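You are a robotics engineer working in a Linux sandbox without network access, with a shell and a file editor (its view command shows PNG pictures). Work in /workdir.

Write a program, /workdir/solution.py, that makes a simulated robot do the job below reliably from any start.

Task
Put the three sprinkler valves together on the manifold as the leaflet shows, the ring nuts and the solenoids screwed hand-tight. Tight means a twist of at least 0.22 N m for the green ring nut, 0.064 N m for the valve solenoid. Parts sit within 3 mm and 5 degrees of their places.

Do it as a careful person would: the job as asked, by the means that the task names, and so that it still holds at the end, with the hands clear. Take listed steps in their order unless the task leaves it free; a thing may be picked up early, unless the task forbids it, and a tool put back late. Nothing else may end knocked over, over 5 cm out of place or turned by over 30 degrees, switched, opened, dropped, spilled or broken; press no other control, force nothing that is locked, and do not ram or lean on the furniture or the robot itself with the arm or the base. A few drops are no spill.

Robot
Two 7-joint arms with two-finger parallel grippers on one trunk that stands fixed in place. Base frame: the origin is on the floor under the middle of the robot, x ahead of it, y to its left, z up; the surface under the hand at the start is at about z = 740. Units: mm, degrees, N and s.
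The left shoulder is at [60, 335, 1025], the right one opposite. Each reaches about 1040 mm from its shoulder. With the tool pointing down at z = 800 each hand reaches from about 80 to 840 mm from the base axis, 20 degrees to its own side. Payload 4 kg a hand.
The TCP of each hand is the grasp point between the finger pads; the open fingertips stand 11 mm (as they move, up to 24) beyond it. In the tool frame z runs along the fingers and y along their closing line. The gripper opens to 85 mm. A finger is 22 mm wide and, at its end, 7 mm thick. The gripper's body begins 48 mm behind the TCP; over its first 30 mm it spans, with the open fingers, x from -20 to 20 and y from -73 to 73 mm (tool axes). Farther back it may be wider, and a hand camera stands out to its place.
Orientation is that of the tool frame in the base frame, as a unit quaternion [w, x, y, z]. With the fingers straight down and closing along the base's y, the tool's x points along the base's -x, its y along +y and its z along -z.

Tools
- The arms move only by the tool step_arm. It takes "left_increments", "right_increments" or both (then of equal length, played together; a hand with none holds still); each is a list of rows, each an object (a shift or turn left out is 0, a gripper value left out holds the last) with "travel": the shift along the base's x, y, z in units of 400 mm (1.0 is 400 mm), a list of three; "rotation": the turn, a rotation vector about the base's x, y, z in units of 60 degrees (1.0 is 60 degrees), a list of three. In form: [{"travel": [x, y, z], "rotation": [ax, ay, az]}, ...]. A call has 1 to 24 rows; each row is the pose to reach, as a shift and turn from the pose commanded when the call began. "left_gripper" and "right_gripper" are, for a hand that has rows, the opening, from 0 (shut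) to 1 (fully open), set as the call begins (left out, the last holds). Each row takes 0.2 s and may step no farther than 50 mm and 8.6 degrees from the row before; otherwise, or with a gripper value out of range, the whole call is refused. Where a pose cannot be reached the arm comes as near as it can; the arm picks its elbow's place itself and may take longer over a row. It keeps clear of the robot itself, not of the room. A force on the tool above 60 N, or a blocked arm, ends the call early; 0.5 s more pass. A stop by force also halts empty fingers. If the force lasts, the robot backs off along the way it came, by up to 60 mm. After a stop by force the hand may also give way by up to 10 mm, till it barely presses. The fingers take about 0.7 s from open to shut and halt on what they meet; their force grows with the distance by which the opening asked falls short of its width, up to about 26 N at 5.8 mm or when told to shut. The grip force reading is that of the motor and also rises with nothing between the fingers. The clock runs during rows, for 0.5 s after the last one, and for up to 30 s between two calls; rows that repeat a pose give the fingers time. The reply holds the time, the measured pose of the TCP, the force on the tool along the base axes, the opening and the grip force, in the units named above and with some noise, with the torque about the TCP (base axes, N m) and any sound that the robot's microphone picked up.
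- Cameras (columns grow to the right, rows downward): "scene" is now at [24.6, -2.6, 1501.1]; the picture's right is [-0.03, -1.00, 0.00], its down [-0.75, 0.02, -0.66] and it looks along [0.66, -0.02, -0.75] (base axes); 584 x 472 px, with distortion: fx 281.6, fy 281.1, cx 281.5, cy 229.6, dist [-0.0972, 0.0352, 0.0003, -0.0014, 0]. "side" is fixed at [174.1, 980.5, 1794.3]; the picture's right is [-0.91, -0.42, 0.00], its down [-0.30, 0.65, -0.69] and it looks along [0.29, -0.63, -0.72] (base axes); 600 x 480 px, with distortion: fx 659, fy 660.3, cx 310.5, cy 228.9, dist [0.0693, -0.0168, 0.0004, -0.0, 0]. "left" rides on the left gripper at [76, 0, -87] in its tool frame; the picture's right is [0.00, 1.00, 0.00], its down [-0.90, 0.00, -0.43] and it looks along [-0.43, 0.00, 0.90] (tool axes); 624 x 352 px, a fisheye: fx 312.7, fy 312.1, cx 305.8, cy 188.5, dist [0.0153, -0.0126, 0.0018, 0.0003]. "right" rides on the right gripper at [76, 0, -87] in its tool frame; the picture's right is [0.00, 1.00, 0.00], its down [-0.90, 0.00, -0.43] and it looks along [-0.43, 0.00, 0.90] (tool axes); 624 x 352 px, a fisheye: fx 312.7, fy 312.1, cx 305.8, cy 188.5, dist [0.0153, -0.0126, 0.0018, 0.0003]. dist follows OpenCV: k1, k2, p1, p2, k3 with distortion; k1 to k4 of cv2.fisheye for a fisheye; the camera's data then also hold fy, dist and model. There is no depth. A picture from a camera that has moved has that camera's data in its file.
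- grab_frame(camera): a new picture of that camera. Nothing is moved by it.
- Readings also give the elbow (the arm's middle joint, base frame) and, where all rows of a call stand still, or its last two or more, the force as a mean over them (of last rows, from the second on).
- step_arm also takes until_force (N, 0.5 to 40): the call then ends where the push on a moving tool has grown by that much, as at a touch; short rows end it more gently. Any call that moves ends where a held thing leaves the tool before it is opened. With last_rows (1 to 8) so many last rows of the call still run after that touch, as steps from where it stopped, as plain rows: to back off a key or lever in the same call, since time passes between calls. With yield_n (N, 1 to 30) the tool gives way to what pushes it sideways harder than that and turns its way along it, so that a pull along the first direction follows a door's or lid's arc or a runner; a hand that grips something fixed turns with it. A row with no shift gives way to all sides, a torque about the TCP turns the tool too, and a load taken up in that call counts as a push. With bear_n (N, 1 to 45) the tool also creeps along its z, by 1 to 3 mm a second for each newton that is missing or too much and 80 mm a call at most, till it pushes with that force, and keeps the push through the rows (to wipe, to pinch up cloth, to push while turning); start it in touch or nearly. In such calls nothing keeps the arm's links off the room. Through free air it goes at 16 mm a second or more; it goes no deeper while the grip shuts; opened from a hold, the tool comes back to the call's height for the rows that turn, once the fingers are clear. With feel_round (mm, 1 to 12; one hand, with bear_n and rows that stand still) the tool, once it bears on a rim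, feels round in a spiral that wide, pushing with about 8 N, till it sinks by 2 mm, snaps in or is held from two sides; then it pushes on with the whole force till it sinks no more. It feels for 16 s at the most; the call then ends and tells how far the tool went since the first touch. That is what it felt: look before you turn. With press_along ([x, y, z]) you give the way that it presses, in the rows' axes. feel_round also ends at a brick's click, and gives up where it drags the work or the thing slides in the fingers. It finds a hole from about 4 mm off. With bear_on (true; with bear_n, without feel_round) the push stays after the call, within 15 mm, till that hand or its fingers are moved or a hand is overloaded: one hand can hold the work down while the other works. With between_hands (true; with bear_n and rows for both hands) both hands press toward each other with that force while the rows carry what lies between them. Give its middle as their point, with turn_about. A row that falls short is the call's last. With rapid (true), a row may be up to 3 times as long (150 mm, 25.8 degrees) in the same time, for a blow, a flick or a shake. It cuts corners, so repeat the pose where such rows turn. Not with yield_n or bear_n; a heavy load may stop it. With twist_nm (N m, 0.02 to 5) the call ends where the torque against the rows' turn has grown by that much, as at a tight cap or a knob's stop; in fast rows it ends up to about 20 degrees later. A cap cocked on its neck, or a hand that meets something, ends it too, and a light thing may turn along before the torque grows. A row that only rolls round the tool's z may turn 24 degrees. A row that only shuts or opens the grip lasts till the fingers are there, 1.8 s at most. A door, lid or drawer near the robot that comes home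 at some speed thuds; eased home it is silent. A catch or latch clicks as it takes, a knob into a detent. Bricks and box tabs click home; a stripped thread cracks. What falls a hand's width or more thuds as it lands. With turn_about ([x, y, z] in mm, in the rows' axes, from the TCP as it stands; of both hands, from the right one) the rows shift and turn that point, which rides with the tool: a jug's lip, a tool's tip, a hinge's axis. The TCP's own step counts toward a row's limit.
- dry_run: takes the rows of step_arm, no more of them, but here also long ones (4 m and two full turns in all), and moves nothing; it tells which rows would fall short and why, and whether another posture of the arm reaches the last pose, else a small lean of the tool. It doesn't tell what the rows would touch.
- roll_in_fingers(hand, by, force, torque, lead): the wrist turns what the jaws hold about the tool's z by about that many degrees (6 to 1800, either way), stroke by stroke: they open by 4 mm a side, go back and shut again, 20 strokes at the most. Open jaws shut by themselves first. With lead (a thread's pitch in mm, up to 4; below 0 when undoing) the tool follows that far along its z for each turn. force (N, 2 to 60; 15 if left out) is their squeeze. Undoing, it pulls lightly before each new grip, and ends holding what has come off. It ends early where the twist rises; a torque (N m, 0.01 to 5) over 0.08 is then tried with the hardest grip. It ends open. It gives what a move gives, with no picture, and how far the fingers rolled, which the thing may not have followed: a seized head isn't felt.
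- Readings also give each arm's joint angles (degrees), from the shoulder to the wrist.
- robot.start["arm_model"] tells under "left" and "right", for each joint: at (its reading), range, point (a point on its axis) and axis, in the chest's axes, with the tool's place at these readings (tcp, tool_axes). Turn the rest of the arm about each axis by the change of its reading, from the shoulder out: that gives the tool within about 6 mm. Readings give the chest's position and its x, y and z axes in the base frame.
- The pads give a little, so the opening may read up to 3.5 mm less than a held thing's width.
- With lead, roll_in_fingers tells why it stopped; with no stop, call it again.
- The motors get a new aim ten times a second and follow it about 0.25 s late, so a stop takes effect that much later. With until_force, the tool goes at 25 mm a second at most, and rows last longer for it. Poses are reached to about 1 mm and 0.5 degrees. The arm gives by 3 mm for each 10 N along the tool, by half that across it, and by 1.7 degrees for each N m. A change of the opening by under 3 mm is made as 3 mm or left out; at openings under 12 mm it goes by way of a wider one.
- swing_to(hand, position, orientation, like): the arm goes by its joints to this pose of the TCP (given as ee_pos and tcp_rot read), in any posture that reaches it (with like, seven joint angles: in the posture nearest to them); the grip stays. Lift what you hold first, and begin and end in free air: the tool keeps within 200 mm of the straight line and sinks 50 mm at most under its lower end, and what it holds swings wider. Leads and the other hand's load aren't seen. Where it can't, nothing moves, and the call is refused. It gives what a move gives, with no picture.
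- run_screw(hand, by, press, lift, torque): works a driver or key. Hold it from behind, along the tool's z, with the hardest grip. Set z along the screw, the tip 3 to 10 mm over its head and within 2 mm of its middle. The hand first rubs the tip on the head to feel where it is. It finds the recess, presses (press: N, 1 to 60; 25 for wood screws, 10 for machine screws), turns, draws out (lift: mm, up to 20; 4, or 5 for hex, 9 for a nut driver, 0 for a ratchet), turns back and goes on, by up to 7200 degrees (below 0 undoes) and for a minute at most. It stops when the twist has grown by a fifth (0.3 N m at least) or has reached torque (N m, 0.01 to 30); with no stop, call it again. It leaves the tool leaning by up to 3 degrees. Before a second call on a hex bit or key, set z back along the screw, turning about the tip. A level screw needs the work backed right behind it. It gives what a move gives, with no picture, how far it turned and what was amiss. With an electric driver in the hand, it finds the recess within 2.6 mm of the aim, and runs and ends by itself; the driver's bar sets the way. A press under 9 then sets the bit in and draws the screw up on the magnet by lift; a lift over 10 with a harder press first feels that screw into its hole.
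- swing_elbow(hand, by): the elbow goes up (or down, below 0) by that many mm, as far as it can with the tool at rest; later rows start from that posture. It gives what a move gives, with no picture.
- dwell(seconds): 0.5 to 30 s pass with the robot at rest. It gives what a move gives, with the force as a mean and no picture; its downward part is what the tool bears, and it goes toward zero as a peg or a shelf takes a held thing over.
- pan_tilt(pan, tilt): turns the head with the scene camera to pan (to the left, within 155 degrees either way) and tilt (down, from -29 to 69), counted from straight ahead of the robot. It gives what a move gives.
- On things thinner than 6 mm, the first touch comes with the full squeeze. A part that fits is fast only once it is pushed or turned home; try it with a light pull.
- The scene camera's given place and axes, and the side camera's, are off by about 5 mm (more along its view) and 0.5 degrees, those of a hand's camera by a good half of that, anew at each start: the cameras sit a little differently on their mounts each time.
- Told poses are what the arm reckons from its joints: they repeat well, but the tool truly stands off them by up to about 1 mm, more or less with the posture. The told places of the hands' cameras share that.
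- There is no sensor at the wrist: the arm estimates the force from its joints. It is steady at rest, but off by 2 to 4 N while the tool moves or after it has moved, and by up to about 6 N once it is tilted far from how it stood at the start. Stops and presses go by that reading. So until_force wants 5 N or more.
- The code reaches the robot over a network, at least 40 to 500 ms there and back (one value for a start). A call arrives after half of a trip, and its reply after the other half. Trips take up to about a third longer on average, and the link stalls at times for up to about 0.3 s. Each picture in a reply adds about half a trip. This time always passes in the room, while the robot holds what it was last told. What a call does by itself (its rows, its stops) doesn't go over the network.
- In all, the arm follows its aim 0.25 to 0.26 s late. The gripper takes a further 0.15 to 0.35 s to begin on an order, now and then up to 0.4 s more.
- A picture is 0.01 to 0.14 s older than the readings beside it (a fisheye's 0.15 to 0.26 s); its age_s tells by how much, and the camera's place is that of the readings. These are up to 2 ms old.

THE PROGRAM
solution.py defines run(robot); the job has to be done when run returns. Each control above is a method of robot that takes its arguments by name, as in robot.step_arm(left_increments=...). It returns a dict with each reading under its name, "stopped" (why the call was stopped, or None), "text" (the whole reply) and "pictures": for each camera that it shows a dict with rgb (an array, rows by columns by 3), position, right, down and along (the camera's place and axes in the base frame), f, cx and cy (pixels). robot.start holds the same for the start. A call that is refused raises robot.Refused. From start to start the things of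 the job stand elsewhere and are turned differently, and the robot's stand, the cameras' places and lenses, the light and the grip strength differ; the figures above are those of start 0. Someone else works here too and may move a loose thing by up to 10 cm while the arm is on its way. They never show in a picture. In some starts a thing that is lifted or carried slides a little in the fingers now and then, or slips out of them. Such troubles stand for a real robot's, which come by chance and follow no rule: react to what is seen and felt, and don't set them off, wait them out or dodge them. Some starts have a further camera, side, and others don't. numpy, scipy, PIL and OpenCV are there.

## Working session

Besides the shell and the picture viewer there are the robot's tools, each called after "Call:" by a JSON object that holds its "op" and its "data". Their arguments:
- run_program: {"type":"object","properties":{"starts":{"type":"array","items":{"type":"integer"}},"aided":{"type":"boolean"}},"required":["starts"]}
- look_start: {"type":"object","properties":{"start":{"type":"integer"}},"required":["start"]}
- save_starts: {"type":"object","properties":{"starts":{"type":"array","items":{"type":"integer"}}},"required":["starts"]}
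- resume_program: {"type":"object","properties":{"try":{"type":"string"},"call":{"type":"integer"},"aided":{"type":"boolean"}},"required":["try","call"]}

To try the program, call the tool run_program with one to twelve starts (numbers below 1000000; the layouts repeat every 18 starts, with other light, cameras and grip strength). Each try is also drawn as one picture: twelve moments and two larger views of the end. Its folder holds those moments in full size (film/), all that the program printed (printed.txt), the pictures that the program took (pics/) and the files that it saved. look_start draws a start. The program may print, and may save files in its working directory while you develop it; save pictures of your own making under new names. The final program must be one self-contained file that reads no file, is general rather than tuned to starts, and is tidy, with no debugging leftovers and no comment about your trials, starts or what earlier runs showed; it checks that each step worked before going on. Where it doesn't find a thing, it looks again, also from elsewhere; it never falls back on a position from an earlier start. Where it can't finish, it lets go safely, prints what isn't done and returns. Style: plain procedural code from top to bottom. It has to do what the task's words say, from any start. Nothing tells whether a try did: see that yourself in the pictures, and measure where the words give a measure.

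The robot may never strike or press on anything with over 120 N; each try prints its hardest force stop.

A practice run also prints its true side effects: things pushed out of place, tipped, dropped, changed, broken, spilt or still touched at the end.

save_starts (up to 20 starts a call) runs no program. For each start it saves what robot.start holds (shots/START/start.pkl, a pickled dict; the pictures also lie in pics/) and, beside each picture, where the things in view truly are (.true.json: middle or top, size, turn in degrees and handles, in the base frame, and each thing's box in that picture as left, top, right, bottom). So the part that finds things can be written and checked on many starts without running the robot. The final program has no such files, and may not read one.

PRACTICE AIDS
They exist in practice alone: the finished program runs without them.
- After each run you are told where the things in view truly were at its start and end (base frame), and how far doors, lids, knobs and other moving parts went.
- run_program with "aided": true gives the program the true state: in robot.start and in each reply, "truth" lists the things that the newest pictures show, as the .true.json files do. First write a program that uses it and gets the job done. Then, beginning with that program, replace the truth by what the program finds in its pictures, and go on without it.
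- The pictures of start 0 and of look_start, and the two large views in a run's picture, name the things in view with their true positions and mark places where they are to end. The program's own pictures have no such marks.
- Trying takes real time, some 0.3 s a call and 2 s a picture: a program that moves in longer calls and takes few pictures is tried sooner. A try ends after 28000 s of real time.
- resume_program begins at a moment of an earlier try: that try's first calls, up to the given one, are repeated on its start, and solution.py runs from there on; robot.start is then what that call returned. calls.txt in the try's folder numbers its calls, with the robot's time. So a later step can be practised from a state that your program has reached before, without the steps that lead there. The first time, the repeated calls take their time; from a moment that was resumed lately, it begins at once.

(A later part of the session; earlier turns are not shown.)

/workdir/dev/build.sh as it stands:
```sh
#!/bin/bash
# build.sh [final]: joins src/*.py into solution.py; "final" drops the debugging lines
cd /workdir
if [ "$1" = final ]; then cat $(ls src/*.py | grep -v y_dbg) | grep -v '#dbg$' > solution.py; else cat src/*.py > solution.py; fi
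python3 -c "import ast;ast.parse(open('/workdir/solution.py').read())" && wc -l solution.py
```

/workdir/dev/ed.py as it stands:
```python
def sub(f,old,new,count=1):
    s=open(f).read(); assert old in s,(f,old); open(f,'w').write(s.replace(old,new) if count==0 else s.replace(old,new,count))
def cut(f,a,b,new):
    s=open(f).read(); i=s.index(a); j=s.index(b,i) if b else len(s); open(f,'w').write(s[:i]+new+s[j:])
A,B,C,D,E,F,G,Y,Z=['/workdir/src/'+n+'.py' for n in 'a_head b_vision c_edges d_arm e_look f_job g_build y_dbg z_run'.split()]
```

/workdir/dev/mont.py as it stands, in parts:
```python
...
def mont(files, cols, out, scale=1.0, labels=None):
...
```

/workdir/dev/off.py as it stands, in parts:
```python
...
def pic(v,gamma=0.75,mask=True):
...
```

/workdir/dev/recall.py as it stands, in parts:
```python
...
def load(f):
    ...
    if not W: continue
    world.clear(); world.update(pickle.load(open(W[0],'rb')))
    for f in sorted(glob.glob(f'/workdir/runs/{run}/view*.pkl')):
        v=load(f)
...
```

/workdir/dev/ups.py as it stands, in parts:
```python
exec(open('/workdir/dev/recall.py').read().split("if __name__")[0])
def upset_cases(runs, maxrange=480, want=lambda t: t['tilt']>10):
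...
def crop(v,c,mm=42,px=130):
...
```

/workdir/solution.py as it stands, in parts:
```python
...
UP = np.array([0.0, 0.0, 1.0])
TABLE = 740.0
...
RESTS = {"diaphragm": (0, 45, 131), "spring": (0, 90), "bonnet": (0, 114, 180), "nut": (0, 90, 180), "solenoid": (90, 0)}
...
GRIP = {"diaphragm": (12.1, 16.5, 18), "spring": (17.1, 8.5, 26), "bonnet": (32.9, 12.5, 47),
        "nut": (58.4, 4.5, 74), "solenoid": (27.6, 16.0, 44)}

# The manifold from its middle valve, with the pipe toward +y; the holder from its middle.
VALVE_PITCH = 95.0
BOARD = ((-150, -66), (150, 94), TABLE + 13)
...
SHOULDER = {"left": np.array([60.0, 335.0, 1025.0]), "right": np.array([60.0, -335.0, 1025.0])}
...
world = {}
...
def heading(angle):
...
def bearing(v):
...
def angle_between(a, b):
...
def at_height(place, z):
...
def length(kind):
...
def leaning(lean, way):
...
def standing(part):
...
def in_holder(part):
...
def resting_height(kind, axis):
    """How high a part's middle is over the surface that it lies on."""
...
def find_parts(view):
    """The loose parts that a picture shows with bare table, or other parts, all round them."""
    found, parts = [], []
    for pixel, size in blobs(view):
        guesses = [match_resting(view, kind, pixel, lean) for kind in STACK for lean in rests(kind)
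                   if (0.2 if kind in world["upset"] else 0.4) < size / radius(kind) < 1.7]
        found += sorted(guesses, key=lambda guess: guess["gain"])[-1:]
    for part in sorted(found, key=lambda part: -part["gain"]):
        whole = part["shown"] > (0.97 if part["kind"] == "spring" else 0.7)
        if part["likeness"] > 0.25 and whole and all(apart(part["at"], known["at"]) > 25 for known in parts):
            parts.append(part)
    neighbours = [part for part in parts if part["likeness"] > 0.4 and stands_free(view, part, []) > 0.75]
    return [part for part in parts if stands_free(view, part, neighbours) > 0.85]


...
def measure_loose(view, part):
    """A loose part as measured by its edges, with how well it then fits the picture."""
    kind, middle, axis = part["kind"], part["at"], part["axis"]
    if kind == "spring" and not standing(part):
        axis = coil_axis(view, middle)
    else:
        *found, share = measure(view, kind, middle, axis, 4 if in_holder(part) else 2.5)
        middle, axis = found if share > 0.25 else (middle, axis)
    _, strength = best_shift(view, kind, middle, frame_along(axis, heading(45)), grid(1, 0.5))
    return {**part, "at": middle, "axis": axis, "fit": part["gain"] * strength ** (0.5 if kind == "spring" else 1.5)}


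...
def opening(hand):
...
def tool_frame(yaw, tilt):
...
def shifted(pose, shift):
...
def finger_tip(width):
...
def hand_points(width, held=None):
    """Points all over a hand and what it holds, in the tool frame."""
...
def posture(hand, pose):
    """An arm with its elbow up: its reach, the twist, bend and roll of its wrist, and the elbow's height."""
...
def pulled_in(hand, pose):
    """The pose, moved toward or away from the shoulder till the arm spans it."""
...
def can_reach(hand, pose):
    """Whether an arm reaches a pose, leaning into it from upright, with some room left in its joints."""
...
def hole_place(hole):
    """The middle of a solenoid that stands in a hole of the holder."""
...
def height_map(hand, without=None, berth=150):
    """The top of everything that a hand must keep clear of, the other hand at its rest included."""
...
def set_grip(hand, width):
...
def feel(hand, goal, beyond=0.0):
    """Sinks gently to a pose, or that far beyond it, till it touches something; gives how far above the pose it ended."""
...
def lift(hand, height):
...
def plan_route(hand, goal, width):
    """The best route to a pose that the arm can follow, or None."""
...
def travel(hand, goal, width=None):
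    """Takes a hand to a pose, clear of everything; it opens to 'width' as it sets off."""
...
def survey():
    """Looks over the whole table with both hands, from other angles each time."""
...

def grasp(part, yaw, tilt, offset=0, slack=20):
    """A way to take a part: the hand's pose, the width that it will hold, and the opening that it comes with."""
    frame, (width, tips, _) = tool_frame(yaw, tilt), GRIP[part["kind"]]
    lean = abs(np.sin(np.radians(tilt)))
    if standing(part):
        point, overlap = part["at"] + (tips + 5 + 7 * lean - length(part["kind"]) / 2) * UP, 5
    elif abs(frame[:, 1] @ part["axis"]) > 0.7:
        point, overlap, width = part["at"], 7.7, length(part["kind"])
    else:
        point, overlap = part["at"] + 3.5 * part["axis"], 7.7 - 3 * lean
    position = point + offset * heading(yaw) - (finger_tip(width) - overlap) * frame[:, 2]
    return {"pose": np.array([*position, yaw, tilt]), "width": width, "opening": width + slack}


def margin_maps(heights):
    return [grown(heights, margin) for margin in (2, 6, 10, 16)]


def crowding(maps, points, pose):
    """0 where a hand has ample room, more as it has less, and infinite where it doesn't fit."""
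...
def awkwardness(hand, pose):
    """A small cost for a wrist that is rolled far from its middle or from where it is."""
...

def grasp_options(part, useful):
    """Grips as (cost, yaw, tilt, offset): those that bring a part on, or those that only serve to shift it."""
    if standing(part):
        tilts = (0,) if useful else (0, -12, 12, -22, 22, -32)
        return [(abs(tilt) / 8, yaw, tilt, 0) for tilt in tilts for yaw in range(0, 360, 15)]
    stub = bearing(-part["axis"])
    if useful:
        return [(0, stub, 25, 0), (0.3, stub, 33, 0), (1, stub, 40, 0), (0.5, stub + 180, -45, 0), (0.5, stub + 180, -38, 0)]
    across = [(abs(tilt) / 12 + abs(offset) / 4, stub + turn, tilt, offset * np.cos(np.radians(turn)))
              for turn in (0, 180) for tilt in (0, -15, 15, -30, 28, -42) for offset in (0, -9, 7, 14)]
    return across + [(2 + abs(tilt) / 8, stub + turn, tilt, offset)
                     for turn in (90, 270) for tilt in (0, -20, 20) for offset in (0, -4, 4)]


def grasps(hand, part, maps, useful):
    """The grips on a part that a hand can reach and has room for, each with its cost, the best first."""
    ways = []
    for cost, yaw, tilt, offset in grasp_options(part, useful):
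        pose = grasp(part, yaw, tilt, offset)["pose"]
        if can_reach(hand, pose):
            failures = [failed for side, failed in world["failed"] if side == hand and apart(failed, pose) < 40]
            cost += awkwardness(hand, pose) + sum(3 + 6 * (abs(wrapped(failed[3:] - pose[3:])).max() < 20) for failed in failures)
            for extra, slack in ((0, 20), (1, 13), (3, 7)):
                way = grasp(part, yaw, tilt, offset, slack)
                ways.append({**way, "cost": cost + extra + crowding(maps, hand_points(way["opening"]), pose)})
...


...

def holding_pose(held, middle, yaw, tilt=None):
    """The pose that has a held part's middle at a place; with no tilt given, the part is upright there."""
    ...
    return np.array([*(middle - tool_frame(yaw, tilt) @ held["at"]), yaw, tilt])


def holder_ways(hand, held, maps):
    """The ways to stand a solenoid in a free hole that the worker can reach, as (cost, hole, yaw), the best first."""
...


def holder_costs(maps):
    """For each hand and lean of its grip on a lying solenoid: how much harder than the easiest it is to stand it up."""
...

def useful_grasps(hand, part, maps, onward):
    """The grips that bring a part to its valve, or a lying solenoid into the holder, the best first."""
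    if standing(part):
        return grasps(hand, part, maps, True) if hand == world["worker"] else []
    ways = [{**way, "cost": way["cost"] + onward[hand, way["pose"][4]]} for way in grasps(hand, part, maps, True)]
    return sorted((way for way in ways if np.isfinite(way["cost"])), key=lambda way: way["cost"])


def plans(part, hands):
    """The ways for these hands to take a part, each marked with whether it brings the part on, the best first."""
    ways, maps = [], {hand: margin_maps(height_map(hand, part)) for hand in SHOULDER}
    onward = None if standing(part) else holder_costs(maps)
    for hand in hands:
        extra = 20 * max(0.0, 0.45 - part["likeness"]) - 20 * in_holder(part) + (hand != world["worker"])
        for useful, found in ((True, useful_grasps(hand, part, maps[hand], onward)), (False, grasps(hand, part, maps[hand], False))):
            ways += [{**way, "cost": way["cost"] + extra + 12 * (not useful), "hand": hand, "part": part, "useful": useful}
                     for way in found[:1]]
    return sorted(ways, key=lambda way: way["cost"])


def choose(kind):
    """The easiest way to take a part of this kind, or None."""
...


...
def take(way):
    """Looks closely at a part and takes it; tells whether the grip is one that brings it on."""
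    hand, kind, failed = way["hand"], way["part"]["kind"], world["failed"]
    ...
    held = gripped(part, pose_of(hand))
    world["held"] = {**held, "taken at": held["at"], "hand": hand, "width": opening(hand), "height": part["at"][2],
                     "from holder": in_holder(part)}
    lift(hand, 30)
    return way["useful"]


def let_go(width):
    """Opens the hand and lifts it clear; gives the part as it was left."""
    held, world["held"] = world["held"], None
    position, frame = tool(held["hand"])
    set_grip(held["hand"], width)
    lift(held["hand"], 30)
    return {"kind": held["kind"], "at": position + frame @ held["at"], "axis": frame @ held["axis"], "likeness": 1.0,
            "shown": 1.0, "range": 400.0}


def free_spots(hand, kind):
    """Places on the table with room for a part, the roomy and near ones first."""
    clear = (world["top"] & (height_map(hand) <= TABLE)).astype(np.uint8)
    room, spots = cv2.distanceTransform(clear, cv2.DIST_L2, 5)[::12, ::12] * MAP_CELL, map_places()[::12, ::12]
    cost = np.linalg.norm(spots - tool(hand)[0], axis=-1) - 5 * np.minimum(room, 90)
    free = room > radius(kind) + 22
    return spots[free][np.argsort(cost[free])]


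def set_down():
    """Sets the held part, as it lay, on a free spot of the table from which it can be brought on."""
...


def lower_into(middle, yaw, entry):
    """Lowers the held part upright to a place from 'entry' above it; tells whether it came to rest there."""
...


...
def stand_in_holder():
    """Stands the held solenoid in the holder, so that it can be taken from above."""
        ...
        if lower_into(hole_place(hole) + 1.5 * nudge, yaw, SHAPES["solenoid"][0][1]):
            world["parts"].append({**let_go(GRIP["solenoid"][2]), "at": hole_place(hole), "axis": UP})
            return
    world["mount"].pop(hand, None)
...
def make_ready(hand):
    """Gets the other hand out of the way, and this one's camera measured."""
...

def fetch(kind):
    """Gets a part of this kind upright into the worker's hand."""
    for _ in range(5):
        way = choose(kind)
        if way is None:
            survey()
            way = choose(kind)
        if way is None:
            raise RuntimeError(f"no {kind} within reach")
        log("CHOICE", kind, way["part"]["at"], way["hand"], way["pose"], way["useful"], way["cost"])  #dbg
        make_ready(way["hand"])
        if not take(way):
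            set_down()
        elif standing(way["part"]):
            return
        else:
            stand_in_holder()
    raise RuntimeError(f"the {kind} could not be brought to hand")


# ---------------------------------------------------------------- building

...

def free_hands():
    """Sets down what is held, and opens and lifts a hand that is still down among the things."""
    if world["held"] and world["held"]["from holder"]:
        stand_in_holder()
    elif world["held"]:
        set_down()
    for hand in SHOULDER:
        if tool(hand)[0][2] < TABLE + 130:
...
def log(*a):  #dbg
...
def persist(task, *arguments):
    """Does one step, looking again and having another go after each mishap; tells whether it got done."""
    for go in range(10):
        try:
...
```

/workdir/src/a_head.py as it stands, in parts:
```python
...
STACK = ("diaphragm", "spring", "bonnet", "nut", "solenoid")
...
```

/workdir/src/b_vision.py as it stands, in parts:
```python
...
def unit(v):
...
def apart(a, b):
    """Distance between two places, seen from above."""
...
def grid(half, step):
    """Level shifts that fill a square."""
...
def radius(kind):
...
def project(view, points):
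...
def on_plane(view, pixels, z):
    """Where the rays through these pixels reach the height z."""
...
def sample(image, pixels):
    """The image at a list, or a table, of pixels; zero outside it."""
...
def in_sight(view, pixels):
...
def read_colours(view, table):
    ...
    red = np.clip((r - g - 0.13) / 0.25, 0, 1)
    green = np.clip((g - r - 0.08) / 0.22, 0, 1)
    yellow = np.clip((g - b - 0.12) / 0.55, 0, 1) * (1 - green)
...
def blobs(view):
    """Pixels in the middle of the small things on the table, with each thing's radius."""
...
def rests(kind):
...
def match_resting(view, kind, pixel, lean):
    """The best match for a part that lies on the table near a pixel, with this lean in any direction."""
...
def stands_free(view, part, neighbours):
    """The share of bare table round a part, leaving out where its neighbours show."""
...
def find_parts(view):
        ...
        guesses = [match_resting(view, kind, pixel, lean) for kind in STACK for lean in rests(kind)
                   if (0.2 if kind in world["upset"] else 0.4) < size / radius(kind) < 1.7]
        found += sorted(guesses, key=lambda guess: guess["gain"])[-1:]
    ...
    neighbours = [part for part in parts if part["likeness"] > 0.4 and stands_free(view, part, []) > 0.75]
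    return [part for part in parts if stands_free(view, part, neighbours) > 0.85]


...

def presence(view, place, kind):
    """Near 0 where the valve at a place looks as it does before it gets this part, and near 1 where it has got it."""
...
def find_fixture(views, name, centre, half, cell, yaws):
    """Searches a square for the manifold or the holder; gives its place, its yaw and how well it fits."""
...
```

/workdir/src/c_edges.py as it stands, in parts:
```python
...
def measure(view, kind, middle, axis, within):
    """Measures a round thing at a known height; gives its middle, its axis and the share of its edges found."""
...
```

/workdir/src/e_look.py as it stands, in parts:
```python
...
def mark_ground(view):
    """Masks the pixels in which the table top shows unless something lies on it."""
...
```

View /workdir/dev/m2.png

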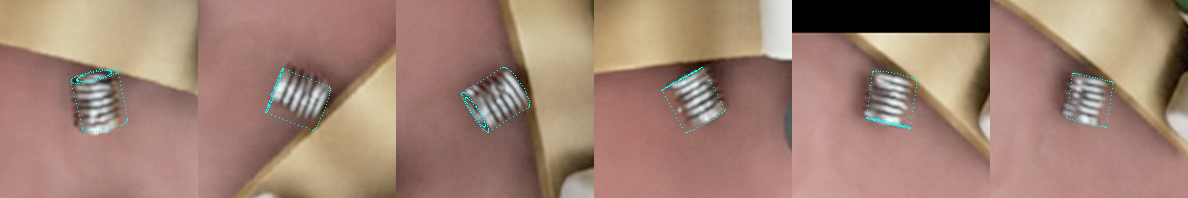

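```bash
cd /workdir && cat > /tmp/p6.py <<'EOF'
exec(open('/workdir/dev/ed.py').read())
sub(A,'''
# The manifold from its middle valve''','''# Where any other part is held: its width there, and how far that is from its foot.
WAIST = {"diaphragm": (37.0, 9.75), "spring": (17.1, 9.0), "bonnet": (45.0, 7.5), "nut": (58.4, 9.0), "solenoid": (27.6, 27.0)}
# The leans between which a hand can come down to the table.
TABLE_TILTS = (-62.0, 40.0)

# The manifold from its middle valve''')
cut(F,'def grasp(part, yaw','def margin_maps','''def grasp(part, yaw, tilt, offset=0, slack=20):
    """A way to take a part: the hand's pose, the width that it will hold, and the opening that it comes with."""
    kind, frame, lean = part["kind"], tool_frame(yaw, tilt), abs(np.sin(np.radians(tilt)))
    if standing(part):
        width, level = GRIP[kind][0], GRIP[kind][1] + 5 + 7 * lean
    elif abs(frame[:, 1] @ part["axis"]) > 0.7:
        width, level = length(kind), length(kind) / 2
    else:
        width, level = WAIST[kind]
    point = part["at"] + (level - length(kind) / 2) * part["axis"]
    overlap = 5 if standing(part) else min(7.7 - 3 * lean, (point[2] - TABLE - 2 - 11 * lean) / -frame[2, 2])
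    position = point + offset * heading(yaw) - (finger_tip(width) - overlap) * frame[:, 2]
    return {"pose": np.array([*position, yaw, tilt]), "width": width, "opening": width + slack}


''')
cut(F,'def grasp_options(part, useful):','def grasps(hand','''def grasp_options(part, useful):
    """Grips as (cost, yaw, tilt, offset): those that bring a part on, or those that only serve to shift it."""
    lean, foot = angle_between(part["axis"], UP), bearing(-part["axis"])
    if useful and standing(part):
        return [(0, yaw, 0, 0) for yaw in range(0, 360, 15)]
    if useful and part["kind"] == "solenoid":
        return [(0, foot, 25, 0), (0.3, foot, 33, 0), (1, foot, 40, 0), (0.5, foot + 180, -45, 0), (0.5, foot + 180, -38, 0)]
    if useful:
        turns = [(0, tilt, tilt - TABLE_TILTS[0]) for tilt in (0, 15, 25, 33, 40)]
        turns += [(180, tilt, TABLE_TILTS[1] - tilt) for tilt in (-15, -30, -45, -55)]
        return [(abs(tilt) / 60 + max(0, min(lean, 95) - turn) / 8, yaw + side, tilt, 0) for side, tilt, turn in turns
                if turn > min(lean, 95) - 12 for yaw in (range(0, 360, 30) if lean > 170 else [foot])]
    if not 10 < lean < 170:
        return [(abs(tilt) / 8, yaw, tilt, 0) for tilt in (0, -12, 12, -22, 22, -32) for yaw in range(0, 360, 15)]
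    offsets = (0, -9, 7, 14) if part["kind"] == "solenoid" else (0, -6, 6)
    across = [(abs(tilt) / 12 + abs(offset) / 4, foot + side, tilt, offset * np.cos(np.radians(side)))
              for side in (0, 180) for tilt in (0, -15, 15, -30, 28, -42) for offset in offsets]
    endways = [(2 + abs(tilt) / 8, foot + side, tilt, offset) for side in (90, 270) for tilt in (0, -20, 20) for offset in (0, -4, 4)]
    return across + (endways if abs(lean - 90) < 5 else [])


''')
cut(F,'def holding_pose(held','def holder_ways','''def upright_tilt(held):
    return np.degrees(np.arctan2(-held["axis"][0], -held["axis"][2]))


def holding_pose(held, middle, yaw, tilt=None):
    """The pose that has a held part's middle at a place; with no tilt given, the part is upright there."""
    tilt = upright_tilt(held) if tilt is None else tilt
    return np.array([*(middle - tool_frame(yaw, tilt) @ held["at"]), yaw, tilt])


''')
cut(F,'def useful_grasps(','def choose(kind)','''def useful_grasps(hand, part, maps, onward):
    """The grips that bring a part to its valve, a lying solenoid into the holder, or a fallen part upright; the best first."""
    ways = grasps(hand, part, maps, True) if hand == world["worker"] or not standing(part) else []
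    if part["kind"] == "solenoid" and not standing(part):
        ways = [{**way, "cost": way["cost"] + onward[hand, way["pose"][4]]} for way in ways]
    return sorted((way for way in ways if np.isfinite(way["cost"])), key=lambda way: way["cost"])


def plans(part, hands):
    """The ways for these hands to take a part, each marked with whether it brings the part on, the best first."""
    ways, maps = [], {hand: margin_maps(height_map(hand, part)) for hand in SHOULDER}
    onward = holder_costs(maps) if part["kind"] == "solenoid" and not standing(part) else None
    for hand in hands:
        extra = 20 * max(0.0, 0.45 - part["likeness"]) + 20 * (not standing(part)) + (hand != world["worker"])
        for useful, found in ((True, useful_grasps(hand, part, maps[hand], onward)), (False, grasps(hand, part, maps[hand], False))):
            ways += [{**way, "cost": way["cost"] + extra + 12 * (not useful), "hand": hand, "part": part, "useful": useful}
                     for way in found[:1]]
    return sorted(ways, key=lambda way: way["cost"])


''')
sub(F,'''    """Looks closely at a part and takes it; tells whether the grip is one that brings it on."""''','''    """Looks closely at a part and takes it; gives the way in which it did."""''')
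sub(F,'''"hand": hand, "width": opening(hand), "height": part["at"][2],
                     "from holder": in_holder(part)}''','''"hand": hand, "width": opening(hand), "from holder": in_holder(part)}''')
sub(F,'''    return way["useful"]
''','''    return way
''')
cut(F,'def let_go(width):','def free_spots','''def let_go(width):
    """Opens the hand that holds a part, and lifts it clear."""
    hand, world["held"] = world["held"]["hand"], None
    set_grip(hand, width)
    lift(hand, 30)


def placed(kind, middle, axis):
    """A part as the robot itself has left it."""
    return {"kind": kind, "at": middle, "axis": axis, "likeness": 1.0, "shown": 1.0, "range": 400.0}


def come_to_rest(kind, spot, axis):
    """A part as it settles on the table after it was let go at this lean."""
    axis = leaning(min(RESTS[kind], key=lambda lean: abs(lean - angle_between(axis, UP))), bearing(axis))
    return placed(kind, at_height(spot, TABLE + resting_height(kind, axis)), axis)


''')
cut(F,'def set_down():','def lower_into','''def set_down(righting=False):
    """Sets the held part on a free spot from which it can be brought on: as it lay, or as upright as the hand can turn it."""
    held = world["held"]
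    hand, kind = held["hand"], held["kind"]
    tilt = np.clip(upright_tilt(held), *TABLE_TILTS) if righting else held["tilt"]
    height = TABLE + 0.5 - np.min((hand_points(held["width"], held) - held["at"]) @ tool_frame(0, tilt)[2])
    maps, points = {side: margin_maps(height_map(side)) for side in SHOULDER}, hand_points(held["width"] + 16)
    onward = holder_costs(maps) if kind == "solenoid" else None
    for spot in free_spots(hand, kind):
        poses = [holding_pose(held, at_height(spot, height), yaw, tilt) for yaw in range(0, 360, 30)]
        poses = [pose for pose in poses if can_reach(hand, pose) and crowding(maps[hand], points, pose) == 0]
        for pose in sorted(poses, key=lambda pose: awkwardness(hand, pose)):
            part = come_to_rest(kind, spot, tool_frame(*pose[3:]) @ held["axis"])
            if not any(way["cost"] < 2.2 for side in SHOULDER for way in useful_grasps(side, part, maps[side], onward)):
                if standing(part):
                    break
            elif plan_route(hand, pulled_in(hand, shifted(pose, 20 * UP)), 0):
                log("SET DOWN", kind, pose, "lean", angle_between(tool_frame(*pose[3:]) @ held["axis"], UP), posture(hand, pose))  #dbg
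                travel(hand, pulled_in(hand, shifted(pose, 20 * UP)))
                feel(hand, pose, 7)
                world["parts"].append(part)
                let_go(held["width"] + 16)
                return
    raise RuntimeError(f"no free spot for the {kind}")


''')
sub(F,'''            world["parts"].append({**let_go(GRIP["solenoid"][2]), "at": hole_place(hole), "axis": UP})
''','''            world["parts"].append(placed("solenoid", hole_place(hole), UP))
            let_go(GRIP["solenoid"][2])
''')
cut(F,'def fetch(kind):',None,'''def fetch(kind):
    """Gets a part of this kind upright into the worker's hand."""
    for _ in range(8):
        way = choose(kind)
        if way is None:
            world["upset"].add(kind)
            survey()
            way = choose(kind)
        if way is None:
            raise RuntimeError(f"no {kind} within reach")
        log("CHOICE", kind, way["part"]["at"], way["hand"], way["pose"], way["useful"], way["cost"])  #dbg
        make_ready(way["hand"])
        way = take(way)
        if way["useful"] and standing(way["part"]):
            return
        if way["useful"] and kind == "solenoid":
            stand_in_holder()
        else:
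            set_down(way["useful"])
    raise RuntimeError(f"the {kind} could not be brought to hand")
''')
sub(G,'''    if world["held"] and world["held"]["from holder"]:
        stand_in_holder()
    elif world["held"]:
''','''    if world["held"] and world["held"]["from holder"]:
        world["held"]["from holder"] = False
        stand_in_holder()
    elif world["held"]:
''')
sub(G,'''    free_hands()
    lost, world["lost"] = world["lost"], None
''','''    world["upset"].add(kind)
    free_hands()
    lost, world["lost"] = world["lost"], None
''')
sub(B,'''whole = part["shown"] > (0.97 if part["kind"] == "spring" else 0.7)''','''whole = part["shown"] > (0.97 if part["kind"] == "spring" else 0.7) - 0.2 * (part["kind"] in world["upset"])''')
sub(C,'''"fit": part["gain"] * strength ** (0.5 if kind == "spring" else 1.5)}''','''"fit": part["gain"] * strength ** (0.5 if kind == "spring" else 1.5) * (1.12 if standing(part) else 1)}''')
sub(Z,'for go in range(10):','for go in range(14):')
sub(Z,'go == 9','go == 13')
sub('/workdir/dev/recall.py',"    world.clear(); world.update(pickle.load(open(W[0],'rb')))\n","    world.clear(); world.update(pickle.load(open(W[0],'rb'))); world['upset']=set(os.environ.get('UPSET','').split())\n")
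EOF
python3 /tmp/p6.py && bash dev/build.sh && python3 -m pyflakes solution.py 2>/dev/null | head -5; export OMP_NUM_THREADS=1; R="022_start72 021_start54 021_start63 018_start43 022_start77"; (time python3 dev/recall.py q $R) 2>&1 | grep -v "^$\|user\|sys" > /tmp/r0.txt & (time UPSET="diaphragm spring bonnet nut solenoid" python3 dev/recall.py v $R) 2>&1 | grep -v "^$\|user\|sys" > /tmp/r1.txt; wait; cat /tmp/r0.txt; cut -c1-170 /tmp/r1.txt | tail -50
```

```text
1626 solution.py
[(('bonnet', np.False_), [87, 87]), (('bonnet', np.True_), [48, 48]), (('diaphragm', np.False_), [77, 86]), (('diaphragm', np.True_), [37, 40]), (('nut', np.False_), [75, 77]), (('nut', np.True_), [46, 48]), (('solenoid', np.False_), [106, 108]), (('solenoid', np.True_), [34, 35]), (('spring', np.False_), [97, 99]), (('spring', np.True_), [40, 43])] 4
real	1m29.985s
FALSE /022_start72/view008.pkl spring [510.8 297.7 748.5] 1.5 367 ['valve diaphragm']
miss /022_start72/view032.pkl spring [656. 330. 749.] 252 [('spring', np.float64(0.46))]
miss /022_start72/view041.pkl diaphragm [514. 290. 753.] 257 []
miss /022_start72/view049.pkl diaphragm [498. 416. 756.] 267 []
miss /022_start72/view050.pkl diaphragm [498. 416. 756.] 233 []
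FALSE /022_start72/view055.pkl bonnet [889.9 558.7 756.5] 0.6 489 []
FALSE /021_start54/view008.pkl spring [318.5 351.7 748.5] 0.6 380 ['valve solenoid']
miss /021_start54/view010.pkl solenoid [ 461. -151.  754.] 349 [('solenoid', np.float64(0.74))]
FALSE /021_start54/view010.pkl diaphragm [ 581.4 -137.8  757. ] 0.37 370 ['valve bonnet']
miss /021_start54/view011.pkl diaphragm [678. 109. 753.] 407 [('diaphragm', np.float64(0.87))]
FALSE /021_start54/view025.pkl bonnet [ 395.3 -135.3  758.1] 0.75 366 ['valve bonnet']
FALSE /021_start54/view026.pkl diaphragm [ 409.6 -310.2  757. ] 0.3 499 ['green ring nut']
miss /021_start54/view027.pkl solenoid [ 461. -151.  754.] 251 []
miss /021_start63/view009.pkl solenoid [ 354. -236.  754.] 400 [('solenoid', np.float64(0.32))]
FALSE /021_start63/view009.pkl spring [500.9 357.4 748.5] 0.86 481 ['valve diaphragm']
FALSE /021_start63/view041.pkl diaphragm [ 478.1 -305.2  753. ] 0.42 403 ['green ring nut']
FALSE /021_start63/view041.pkl spring [602.3 352.7 748.5] 0.82 408 ['valve diaphragm']
FALSE /021_start63/view047.pkl diaphragm [ 482.8 -306.   753. ] 0.35 394 ['green ring nut']
FALSE /018_start43/view004.pkl spring [ 285.5 -246.6  748.5] 0.8 658 ['green ring nut']
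miss /018_start43/view022.pkl nut [ 273. -228.  749.] 178 []
FALSE /018_start43/view036.pkl spring [185.4 423.3 749. ] 1.0 441 []
FALSE /018_start43/view046.pkl spring [479.6 383.9 748.5] 1.22 422 ['valve bonnet']
miss /022_start77/view001.pkl nut [303. -54. 749.] 446 []
miss /022_start77/view001.pkl nut [421. -92. 749.] 411 []
miss /022_start77/view017.pkl nut [421. -92. 749.] 179 []
miss /022_start77/view036.pkl diaphragm [640. 462. 753.] 346 []
miss /022_start77/view037.pkl diaphragm [640. 462. 753.] 180 []
miss /022_start77/view038.pkl diaphragm [640. 462. 753.] 358 []
[(('bonnet', np.False_), [87, 87]), (('bonnet', np.True_), [48, 48]), (('diaphragm', np.False_), [82, 86]), (('diaphragm', np.True_), [37, 40]), (('nut', np.False_), [75,
real	4m12.056s
```

```bash
cd /workdir && python3 - <<'EOF'
exec(open('/workdir/dev/ups.py').read().split("\nif __name__")[0])
ims=[]
for run,n,kind,c in [('022_start72',41,'diaphragm',(514,290,753)),('022_start72',49,'diaphragm',(498,416,756)),('022_start72',50,'diaphragm',(498,416,756)),('021_start54',27,'solenoid',(461,-151,754)),('018_start43',22,'nut',(273,-228,749)),('022_start77',17,'nut',(421,-92,749)),('022_start77',37,'diaphragm',(640,462,753)),('022_start77',1,'nut',(303,-54,749))]:
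    world.clear(); world.update(pickle.load(open(f'runs/{run}/world_0.pkl','rb'))); world['upset']={kind}
    v=load(f'runs/{run}/view{n:03d}.pkl')
    if v['world']['manifold']: world.update(v['world'])
    mark_ground(v); c=np.array(c,float); im=crop(v,c,70,250); ims.append(im)
    for px,size in blobs(v):
        if apart(on_plane(v,px,c[2]),c)<30:
            g=max((match_resting(v,kind,px,l) for l in rests(kind)),key=lambda g:g['gain']); print(run,n,kind,'size',round(size,1),'like %.2f shown %.2f free %.2f'%(g['likeness'],g['shown'],stands_free(v,g,[])),round(apart(g['at'],c)))
mont(ims,4,'dev/m1.png',1)
EOF
```

```text
022_start72 49 diaphragm size 12.7 like 0.01 shown 1.00 free 1.00 6
022_start72 50 diaphragm size 14.2 like 0.11 shown 1.00 free 0.95 6
018_start43 22 nut size 31.9 like 0.81 shown 1.00 free 0.84 2
022_start77 17 nut size 31.1 like 0.80 shown 1.00 free 0.84 0
022_start77 37 diaphragm size 19.9 like 1.07 shown 1.00 free 0.80 1
022_start77 1 nut size 30.0 like 0.07 shown 1.00 free 0.99 6
```

View /workdir/dev/m1.png

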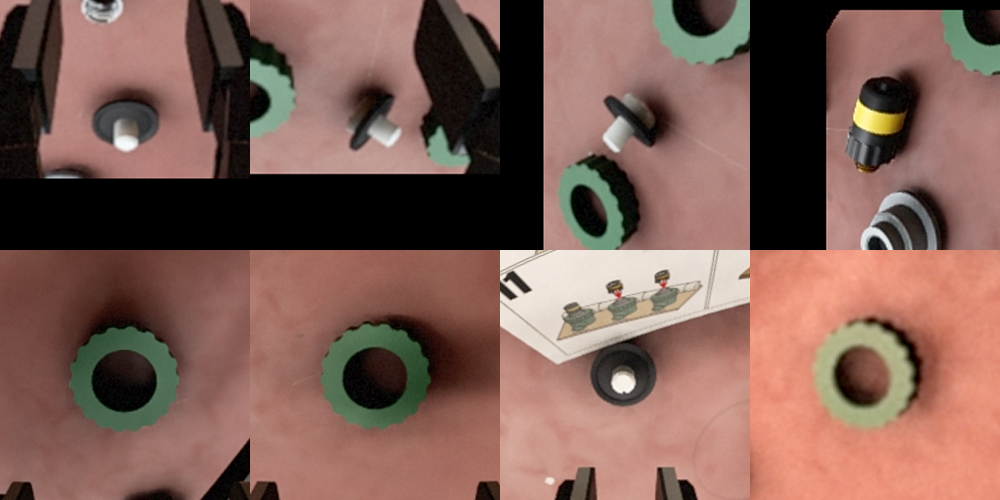

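```bash
cd /workdir && cat > dev/col1.py <<'EOF'
exec(open('/workdir/dev/ups.py').read().split("\nif __name__")[0])
rows=[]
for run in sorted(os.listdir('runs')):
    if run[:3] not in ('017','018','020','022'): continue
    acc=collections.defaultdict(list); tab={}
    for f in sorted(glob.glob(f'runs/{run}/view00[1-6].pkl')):
        v=load(f); tab[v['hand']]=v['table']
        for t in v['truth'] or []:
            if 'nut' not in t['name']: continue
            P=np.array([np.array(t['centre'])+9*UP+23*heading(a) for a in range(0,360,30)]); px=project(v,P)
            if in_sight(v,px).all() and unit(v['position']-P[0])[2]>0.6:
                c=np.median(sample(v['smooth'],px),0); n=np.log(c*np.float32([150,84,78]/v['table'])+5); acc[v['hand']].append([*c,n[1]-n[0],n[1]-n[2]])
    for h,a in acc.items(): a=np.array(a); rows.append((a[:,3].min(),f"{run} {h} table {tab[h].round()} nut {np.median(a,0)[:3].round()} g-r {a[:,3].min():.2f}..{a[:,3].max():.2f} g-b {np.median(a[:,4]):.2f}"))
rows.sort()
for r in rows[:10]+rows[len(rows)//2:len(rows)//2+2]+rows[-3:]: print(r[1])
print(len(rows))
EOF
python3 dev/col1.py; python3 - <<'EOF'
exec(open('/workdir/dev/ups.py').read().split("\nif __name__")[0])
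mont([load(f'/workdir/runs/022_start77/view00{n}.pkl')['rgb'][...,::-1].copy() for n in (1,3)],2,'/workdir/dev/m1.png',0.8)
EOF
```

```text
022_start77 right table [202.  97.  74.] nut [131. 137.  92.] g-r 0.16..0.19 g-b 0.20
022_start73 right table [143.  85.  74.] nut [ 85. 121.  90.] g-r 0.18..0.40 g-b 0.24
017_start1 right table [112.  68.  63.] nut [ 78. 109.  87.] g-r 0.20..0.54 g-b 0.22
018_start45 left table [167.  98.  87.] nut [52. 71. 49.] g-r 0.23..0.26 g-b 0.27
020_start61 right table [138.  73.  58.] nut [ 92. 125.  87.] g-r 0.23..0.38 g-b 0.21
018_start42 left table [146.  94.  92.] nut [50. 87. 61.] g-r 0.25..0.48 g-b 0.38
022_start79 right table [129.  72.  70.] nut [ 77. 118.  93.] g-r 0.26..0.44 g-b 0.25
020_start56 left table [190. 115. 102.] nut [61. 88. 55.] g-r 0.27..0.41 g-b 0.41
018_start37 right table [145.  79.  65.] nut [ 82. 105.  73.] g-r 0.27..0.43 g-b 0.25
017_start15 right table [125.  74.  70.] nut [ 84. 125. 101.] g-r 0.27..0.41 g-b 0.22
020_start60 left table [129.  78.  69.] nut [41. 70. 43.] g-r 0.39..0.44 g-b 0.40
017_start6 left table [157.  93.  77.] nut [51. 85. 47.] g-r 0.39..0.46 g-b 0.45
020_start59 left table [116.  63.  58.] nut [41. 79. 50.] g-r 0.56..0.68 g-b 0.42
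018_start44 right table [132.  65.  53.] nut [ 59. 100.  61.] g-r 0.60..0.68 g-b 0.36
017_start8 right table [112.  58.  49.] nut [44. 81. 49.] g-r 0.62..0.73 g-b 0.39
60
```

View /workdir/dev/m1.png

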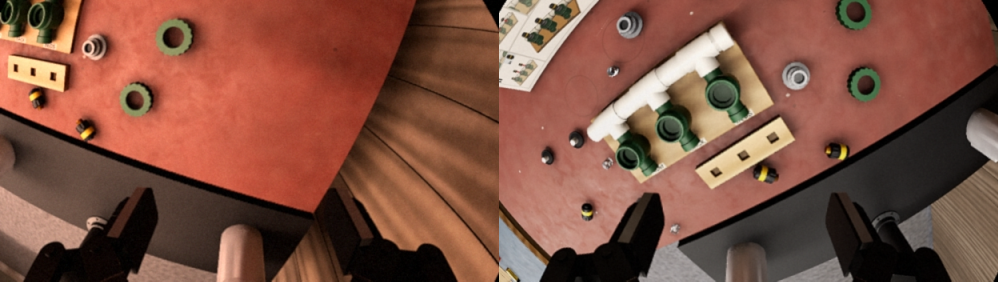

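```bash
cd /workdir && cat > dev/col2.py <<'EOF'
exec(open('/workdir/dev/ups.py').read().split("\nif __name__")[0])
for s in (72,73,77,79):
    w=pickle.load(open(f'runs/022_start{s}/world_end.pkl','rb')); print(s,collections.Counter(p['kind'] for p in w['parts']))
acc=collections.defaultdict(list)
for run in sorted(os.listdir('runs')):
    if run[:3] not in ('017','018','020','022'): continue
    for f in sorted(glob.glob(f'runs/{run}/view00[1-6].pkl')):
        v=load(f); N=np.log(v['smooth']*np.float32([150,84,78]/v['table'])+5)
        for t in v['truth'] or []:
            k=t['name'].split()[-1]; c=np.array(t['centre'],float)
            if k not in ('nut','bonnet','diaphragm','solenoid') or unit(v['position']-c)[2]<0.6: continue
            P={'nut':[c+9*UP+23*heading(a) for a in range(0,360,30)],'bonnet':[c+4*UP+12*heading(a) for a in range(0,360,30)],'diaphragm':[c-2*UP+13*heading(a) for a in range(0,360,30)],'solenoid':c+10*UP+grid(14,1)}[k]
            px=project(v,np.array(P))
            if not in_sight(v,px).all(): continue
            n=sample(N,px)
            if k=='solenoid': n=n[np.argsort(n[:,1]-n[:,2])[-25:]]
            n=np.median(n,0); acc[k].append([n[1]-n[0],n[1]-n[2],n[1]-(n[0]+n[2])/2])
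for k,a in acc.items():
    print(k,len(a)); q=np.percentile(a,[0,2,10,50,90,98,100],axis=0).T
    for name,r in zip(('g-r','g-b','g-mean'),q): print('   ',name,np.array2string(r,precision=2))
EOF
python3 dev/col2.py
```

```text
72 Counter({'bonnet': 4, 'spring': 3, 'solenoid': 3, 'nut': 3, 'diaphragm': 3})
73 Counter({'nut': 3, 'bonnet': 3, 'solenoid': 3, 'diaphragm': 2, 'spring': 2})
77 Counter({'nut': 3, 'bonnet': 3, 'solenoid': 3, 'diaphragm': 2, 'spring': 2})
79 Counter({'nut': 3, 'bonnet': 3, 'solenoid': 3, 'diaphragm': 3, 'spring': 2})
bonnet 238
    g-r [-0.23 -0.15 -0.08 -0.02  0.05  0.09  0.38]
    g-b [-0.13 -0.11 -0.09 -0.06 -0.03 -0.01  0.02]
    g-mean [-0.13 -0.09 -0.07 -0.04 -0.01  0.    0.12]
nut 211
    g-r [0.16 0.21 0.29 0.44 0.62 0.73 0.85]
    g-b [0.16 0.18 0.21 0.36 0.45 0.53 0.68]
    g-mean [0.17 0.21 0.27 0.4  0.54 0.59 0.69]
solenoid 238
    g-r [-0.51 -0.42 -0.33 -0.22 -0.13 -0.04 -0.  ]
    g-b [0.75 0.81 1.05 1.36 1.64 1.83 2.05]
    g-mean [0.22 0.34 0.43 0.57 0.7  0.79 0.83]
diaphragm 247
    g-r [-0.63 -0.47 -0.35 -0.14 -0.06 -0.01  0.03]
    g-b [-0.14 -0.1  -0.08 -0.03  0.03  0.07  0.12]
    g-mean [-0.29 -0.21 -0.17 -0.09 -0.05 -0.04 -0.01]
```

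```bash
cd /workdir && cat > /tmp/p7.py <<'EOF'
exec(open('/workdir/dev/ed.py').read())
sub(B,'green = np.clip((g - r - 0.08) / 0.22, 0, 1)','green = np.clip((g - np.maximum(r, b) - 0.03) / 0.15, 0, 1)')
sub(B,'''    return [part for part in parts if stands_free(view, part, neighbours) > 0.85]''','''    return [part for part in parts
            if stands_free(view, part, neighbours) > (0.68 if part["likeness"] > 0.65 and part["kind"] != "spring" else 0.85)]''')
sub(B,'''if (0.2 if kind in world["upset"] else 0.4) < size / radius(kind) < 1.7]''','''if (0.2 if (kind, lean) == ("nut", 90) else 0.4) < size / radius(kind) < 1.7]''')
EOF
python3 /tmp/p7.py && cat > dev/regr.py <<'EOF'
exec(open('/workdir/dev/ups.py').read().split("\nif __name__")[0])
import re
P=collections.defaultdict(list); Q=collections.defaultdict(list); M=[]; S=collections.defaultdict(list)
for run in sys.argv[1:]:
    n=None; L=open(f'runs/{run}/log.txt').read().split('\n')
    for i,l in enumerate(L):
        w=l.split()
        if len(w)<3: continue
        if w[1]=='VIEW': n=int(w[2]); v=None
        if w[1] in('presence','manifold') or w[1:3]==['on','valve']:
            if v is None: v=load(f'runs/{run}/view{n:03d}.pkl'); world.update(v['world'])
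        if w[1]=='presence':
            mid=np.array(re.findall(r'\[([^]]*)\]',L[i-1])[0].split(),float); P[w[2]].append((round(presence(v,mid,w[2]),2),float(w[3])))
            k=STACK.index(w[2])
            if k<4: Q[STACK[k+1]].append(round(presence(v,mid,STACK[k+1]),2))
        if w[1:3]==['on','valve'] and not v['world']['held']:
            mid=np.array(re.findall(r'\[([^]]*)\]',l)[0].split(),float); m,_,sh=measure(v,w[4],mid+[1,-1,0],UP,4); S[w[4]].append((round(sh,2),float(w[-1]),round(apart(m,mid),1)))
        if w[1]=='manifold':
            r=find_fixture([v],'manifold',world['manifold']['at'],200,2,world['manifold']['yaw']+np.arange(-6,6.1,1.5)); M.append((round(float(r['fit']),2),float(w[-1][:-1])))
for k in P: print(k,'present',[tuple(map(float,x)) for x in sorted(P[k])[:4]],'absent',list(map(float,sorted(Q[k])[::-1][:3])))
for k in S: print(k,'share',[tuple(map(float,x)) for x in sorted(S[k])[:3]],'moved',sorted(float(x[2]) for x in S[k])[::-1][:5])
print(sorted(M)[:6])
EOF
export OMP_NUM_THREADS=1; R="022_start72 021_start54 021_start63 018_start43 022_start77"; python3 dev/recall.py v $R > /tmp/r0.txt 2>&1 & python3 dev/regr.py $(cd runs; ls -d 021* 018*) > /tmp/r1.txt 2>&1; wait; sed 's/np\.//g; s/float64//g' /tmp/r0.txt | cut -c1-420; cat /tmp/r1.txt | cut -c1-250
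python3 - <<'EOF'
exec(open('/workdir/dev/ups.py').read().split("\nif __name__")[0])
ims=[]
for s in (73,77,79):
    w=pickle.load(open(f'/workdir/runs/022_start{s}/world_end.pkl','rb'))
    for f in sorted(glob.glob(f'/workdir/runs/022_start{s}/view*.pkl'))[-3::2]:
        v=load(f); im=pic(v,mask=False); ims.append(im)
        for p in w['parts']: cv2.circle(im,tuple(int(x) for x in project(v,p['at'])),22,(255,255,0),1)
mont(ims,2,'/workdir/dev/m1.png',1)
EOF
```

```text
FALSE /022_start72/view008.pkl spring [508.9 299.4 749. ] 1.38 367 ['valve diaphragm']
miss /022_start72/view032.pkl spring [656. 330. 749.] 252 [('spring', (0.43))]
miss /022_start72/view033.pkl spring [537. 225. 749.] 180 []
miss /022_start72/view035.pkl diaphragm [498. 416. 756.] 416 [('spring', (1.64))]
FALSE /022_start72/view035.pkl spring [493.1 412.2 749. ] 1.64 425 ['valve diaphragm']
miss /022_start72/view039.pkl diaphragm [498. 416. 756.] 416 []
miss /022_start72/view041.pkl diaphragm [514. 290. 753.] 257 []
miss /022_start72/view042.pkl diaphragm [498. 416. 756.] 418 []
miss /022_start72/view046.pkl spring [537. 225. 749.] 187 []
miss /022_start72/view048.pkl diaphragm [498. 416. 756.] 401 []
miss /022_start72/view049.pkl diaphragm [498. 416. 756.] 267 []
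miss /022_start72/view050.pkl diaphragm [498. 416. 756.] 233 []
miss /022_start72/view054.pkl spring [537. 225. 749.] 441 []
FALSE /022_start72/view054.pkl spring [493.  421.2 749. ] 1.57 526 ['valve diaphragm']
miss /022_start72/view055.pkl diaphragm [498. 416. 756.] 443 []
miss /021_start54/view010.pkl solenoid [ 461. -151.  754.] 349 [('solenoid', (0.74))]
miss /021_start54/view011.pkl diaphragm [678. 109. 753.] 407 [('diaphragm', (0.87))]
miss /021_start54/view027.pkl solenoid [ 461. -151.  754.] 251 []
FALSE /021_start63/view005.pkl bonnet [851.2 508.7 756.5] 0.81 461 []
miss /021_start63/view009.pkl solenoid [ 354. -236.  754.] 400 [('solenoid', (0.32))]
FALSE /018_start43/view005.pkl bonnet [792.  612.  756.5] 0.78 465 []
miss /018_start43/view026.pkl spring [589. 363. 749.] 300 []
miss /022_start77/view036.pkl diaphragm [640. 462. 753.] 346 []
miss /022_start77/view038.pkl diaphragm [640. 462. 753.] 358 []
FALSE /022_start77/view038.pkl diaphragm [469.5  16.5 753. ] 0.45 638 ['valve bonnet']
[(('bonnet', False_), [87, 87]), (('bonnet', True_), [48, 48]), (('diaphragm', False_), [77, 86]), (('diaphragm', True_), [38, 40]), (('nut', False_), [77, 77]), (('nut', True_), [48, 48]), (('solenoid', False_), [106, 108]), (('solenoid', True_), [34, 35]), (('spring', False_), [97, 99]), (('spring', True_), [40, 43])] 6
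diaphragm present [(0.61, 0.61), (0.62, 0.61), (0.71, 0.71), (0.71, 0.71)] absent []
spring present [(0.41, 0.41), (0.42, 0.42), (0.44, 0.44), (0.47, 0.47)] absent [0.11, 0.05, 0.04]
bonnet present [(0.52, 0.52), (0.55, 0.55), (0.56, 0.56), (0.56, 0.57)] absent [-0.09, -0.09, -0.1]
nut present [(0.84, 0.7), (0.89, 0.81), (0.89, 0.88), (0.9, 0.89)] absent [0.25, 0.24, 0.23]
solenoid present [(0.66, 0.66), (0.79, 0.8), (0.8, 0.81), (0.81, 0.82)] absent [0.45, 0.38, 0.3]
valve share [(0.39, 0.4, 0.1), (0.41, 0.41, 0.1), (0.41, 0.46, 0.7)] moved [3.2, 3.2, 3.1, 3.0, 3.0]
diaphragm share [(0.57, 0.59, 0.0), (0.59, 0.59, 0.0), (0.61, 0.6, 0.0)] moved [0.1, 0.1, 0.1, 0.1, 0.1]
spring share [(0.37, 0.4, 1.0), (0.39, 0.41, 0.1), (0.42, 0.56, 1.1)] moved [2.4, 2.2, 2.1, 1.6, 1.1]
bonnet share [(0.55, 0.57, 0.1), (0.57, 0.55, 0.1), (0.58, 0.57, 0.0)] moved [0.3, 0.2, 0.1, 0.1, 0.1]
nut share [(0.31, 0.43, 0.8), (0.32, 0.4, 0.8), (0.32, 0.42, 0.1)] moved [1.4, 1.3, 1.2, 1.2, 0.8]
solenoid share [(0.55, 0.55, 0.0), (0.59, 0.59, 0.1), (0.59, 0.6, 0.0)] moved [0.1, 0.1, 0.1, 0.1, 0.1]
[(0.56, 0.45), (0.61, 0.47), (0.61, 0.47), (0.61, 0.47), (0.61, 0.48), (0.61, 0.55)]
```

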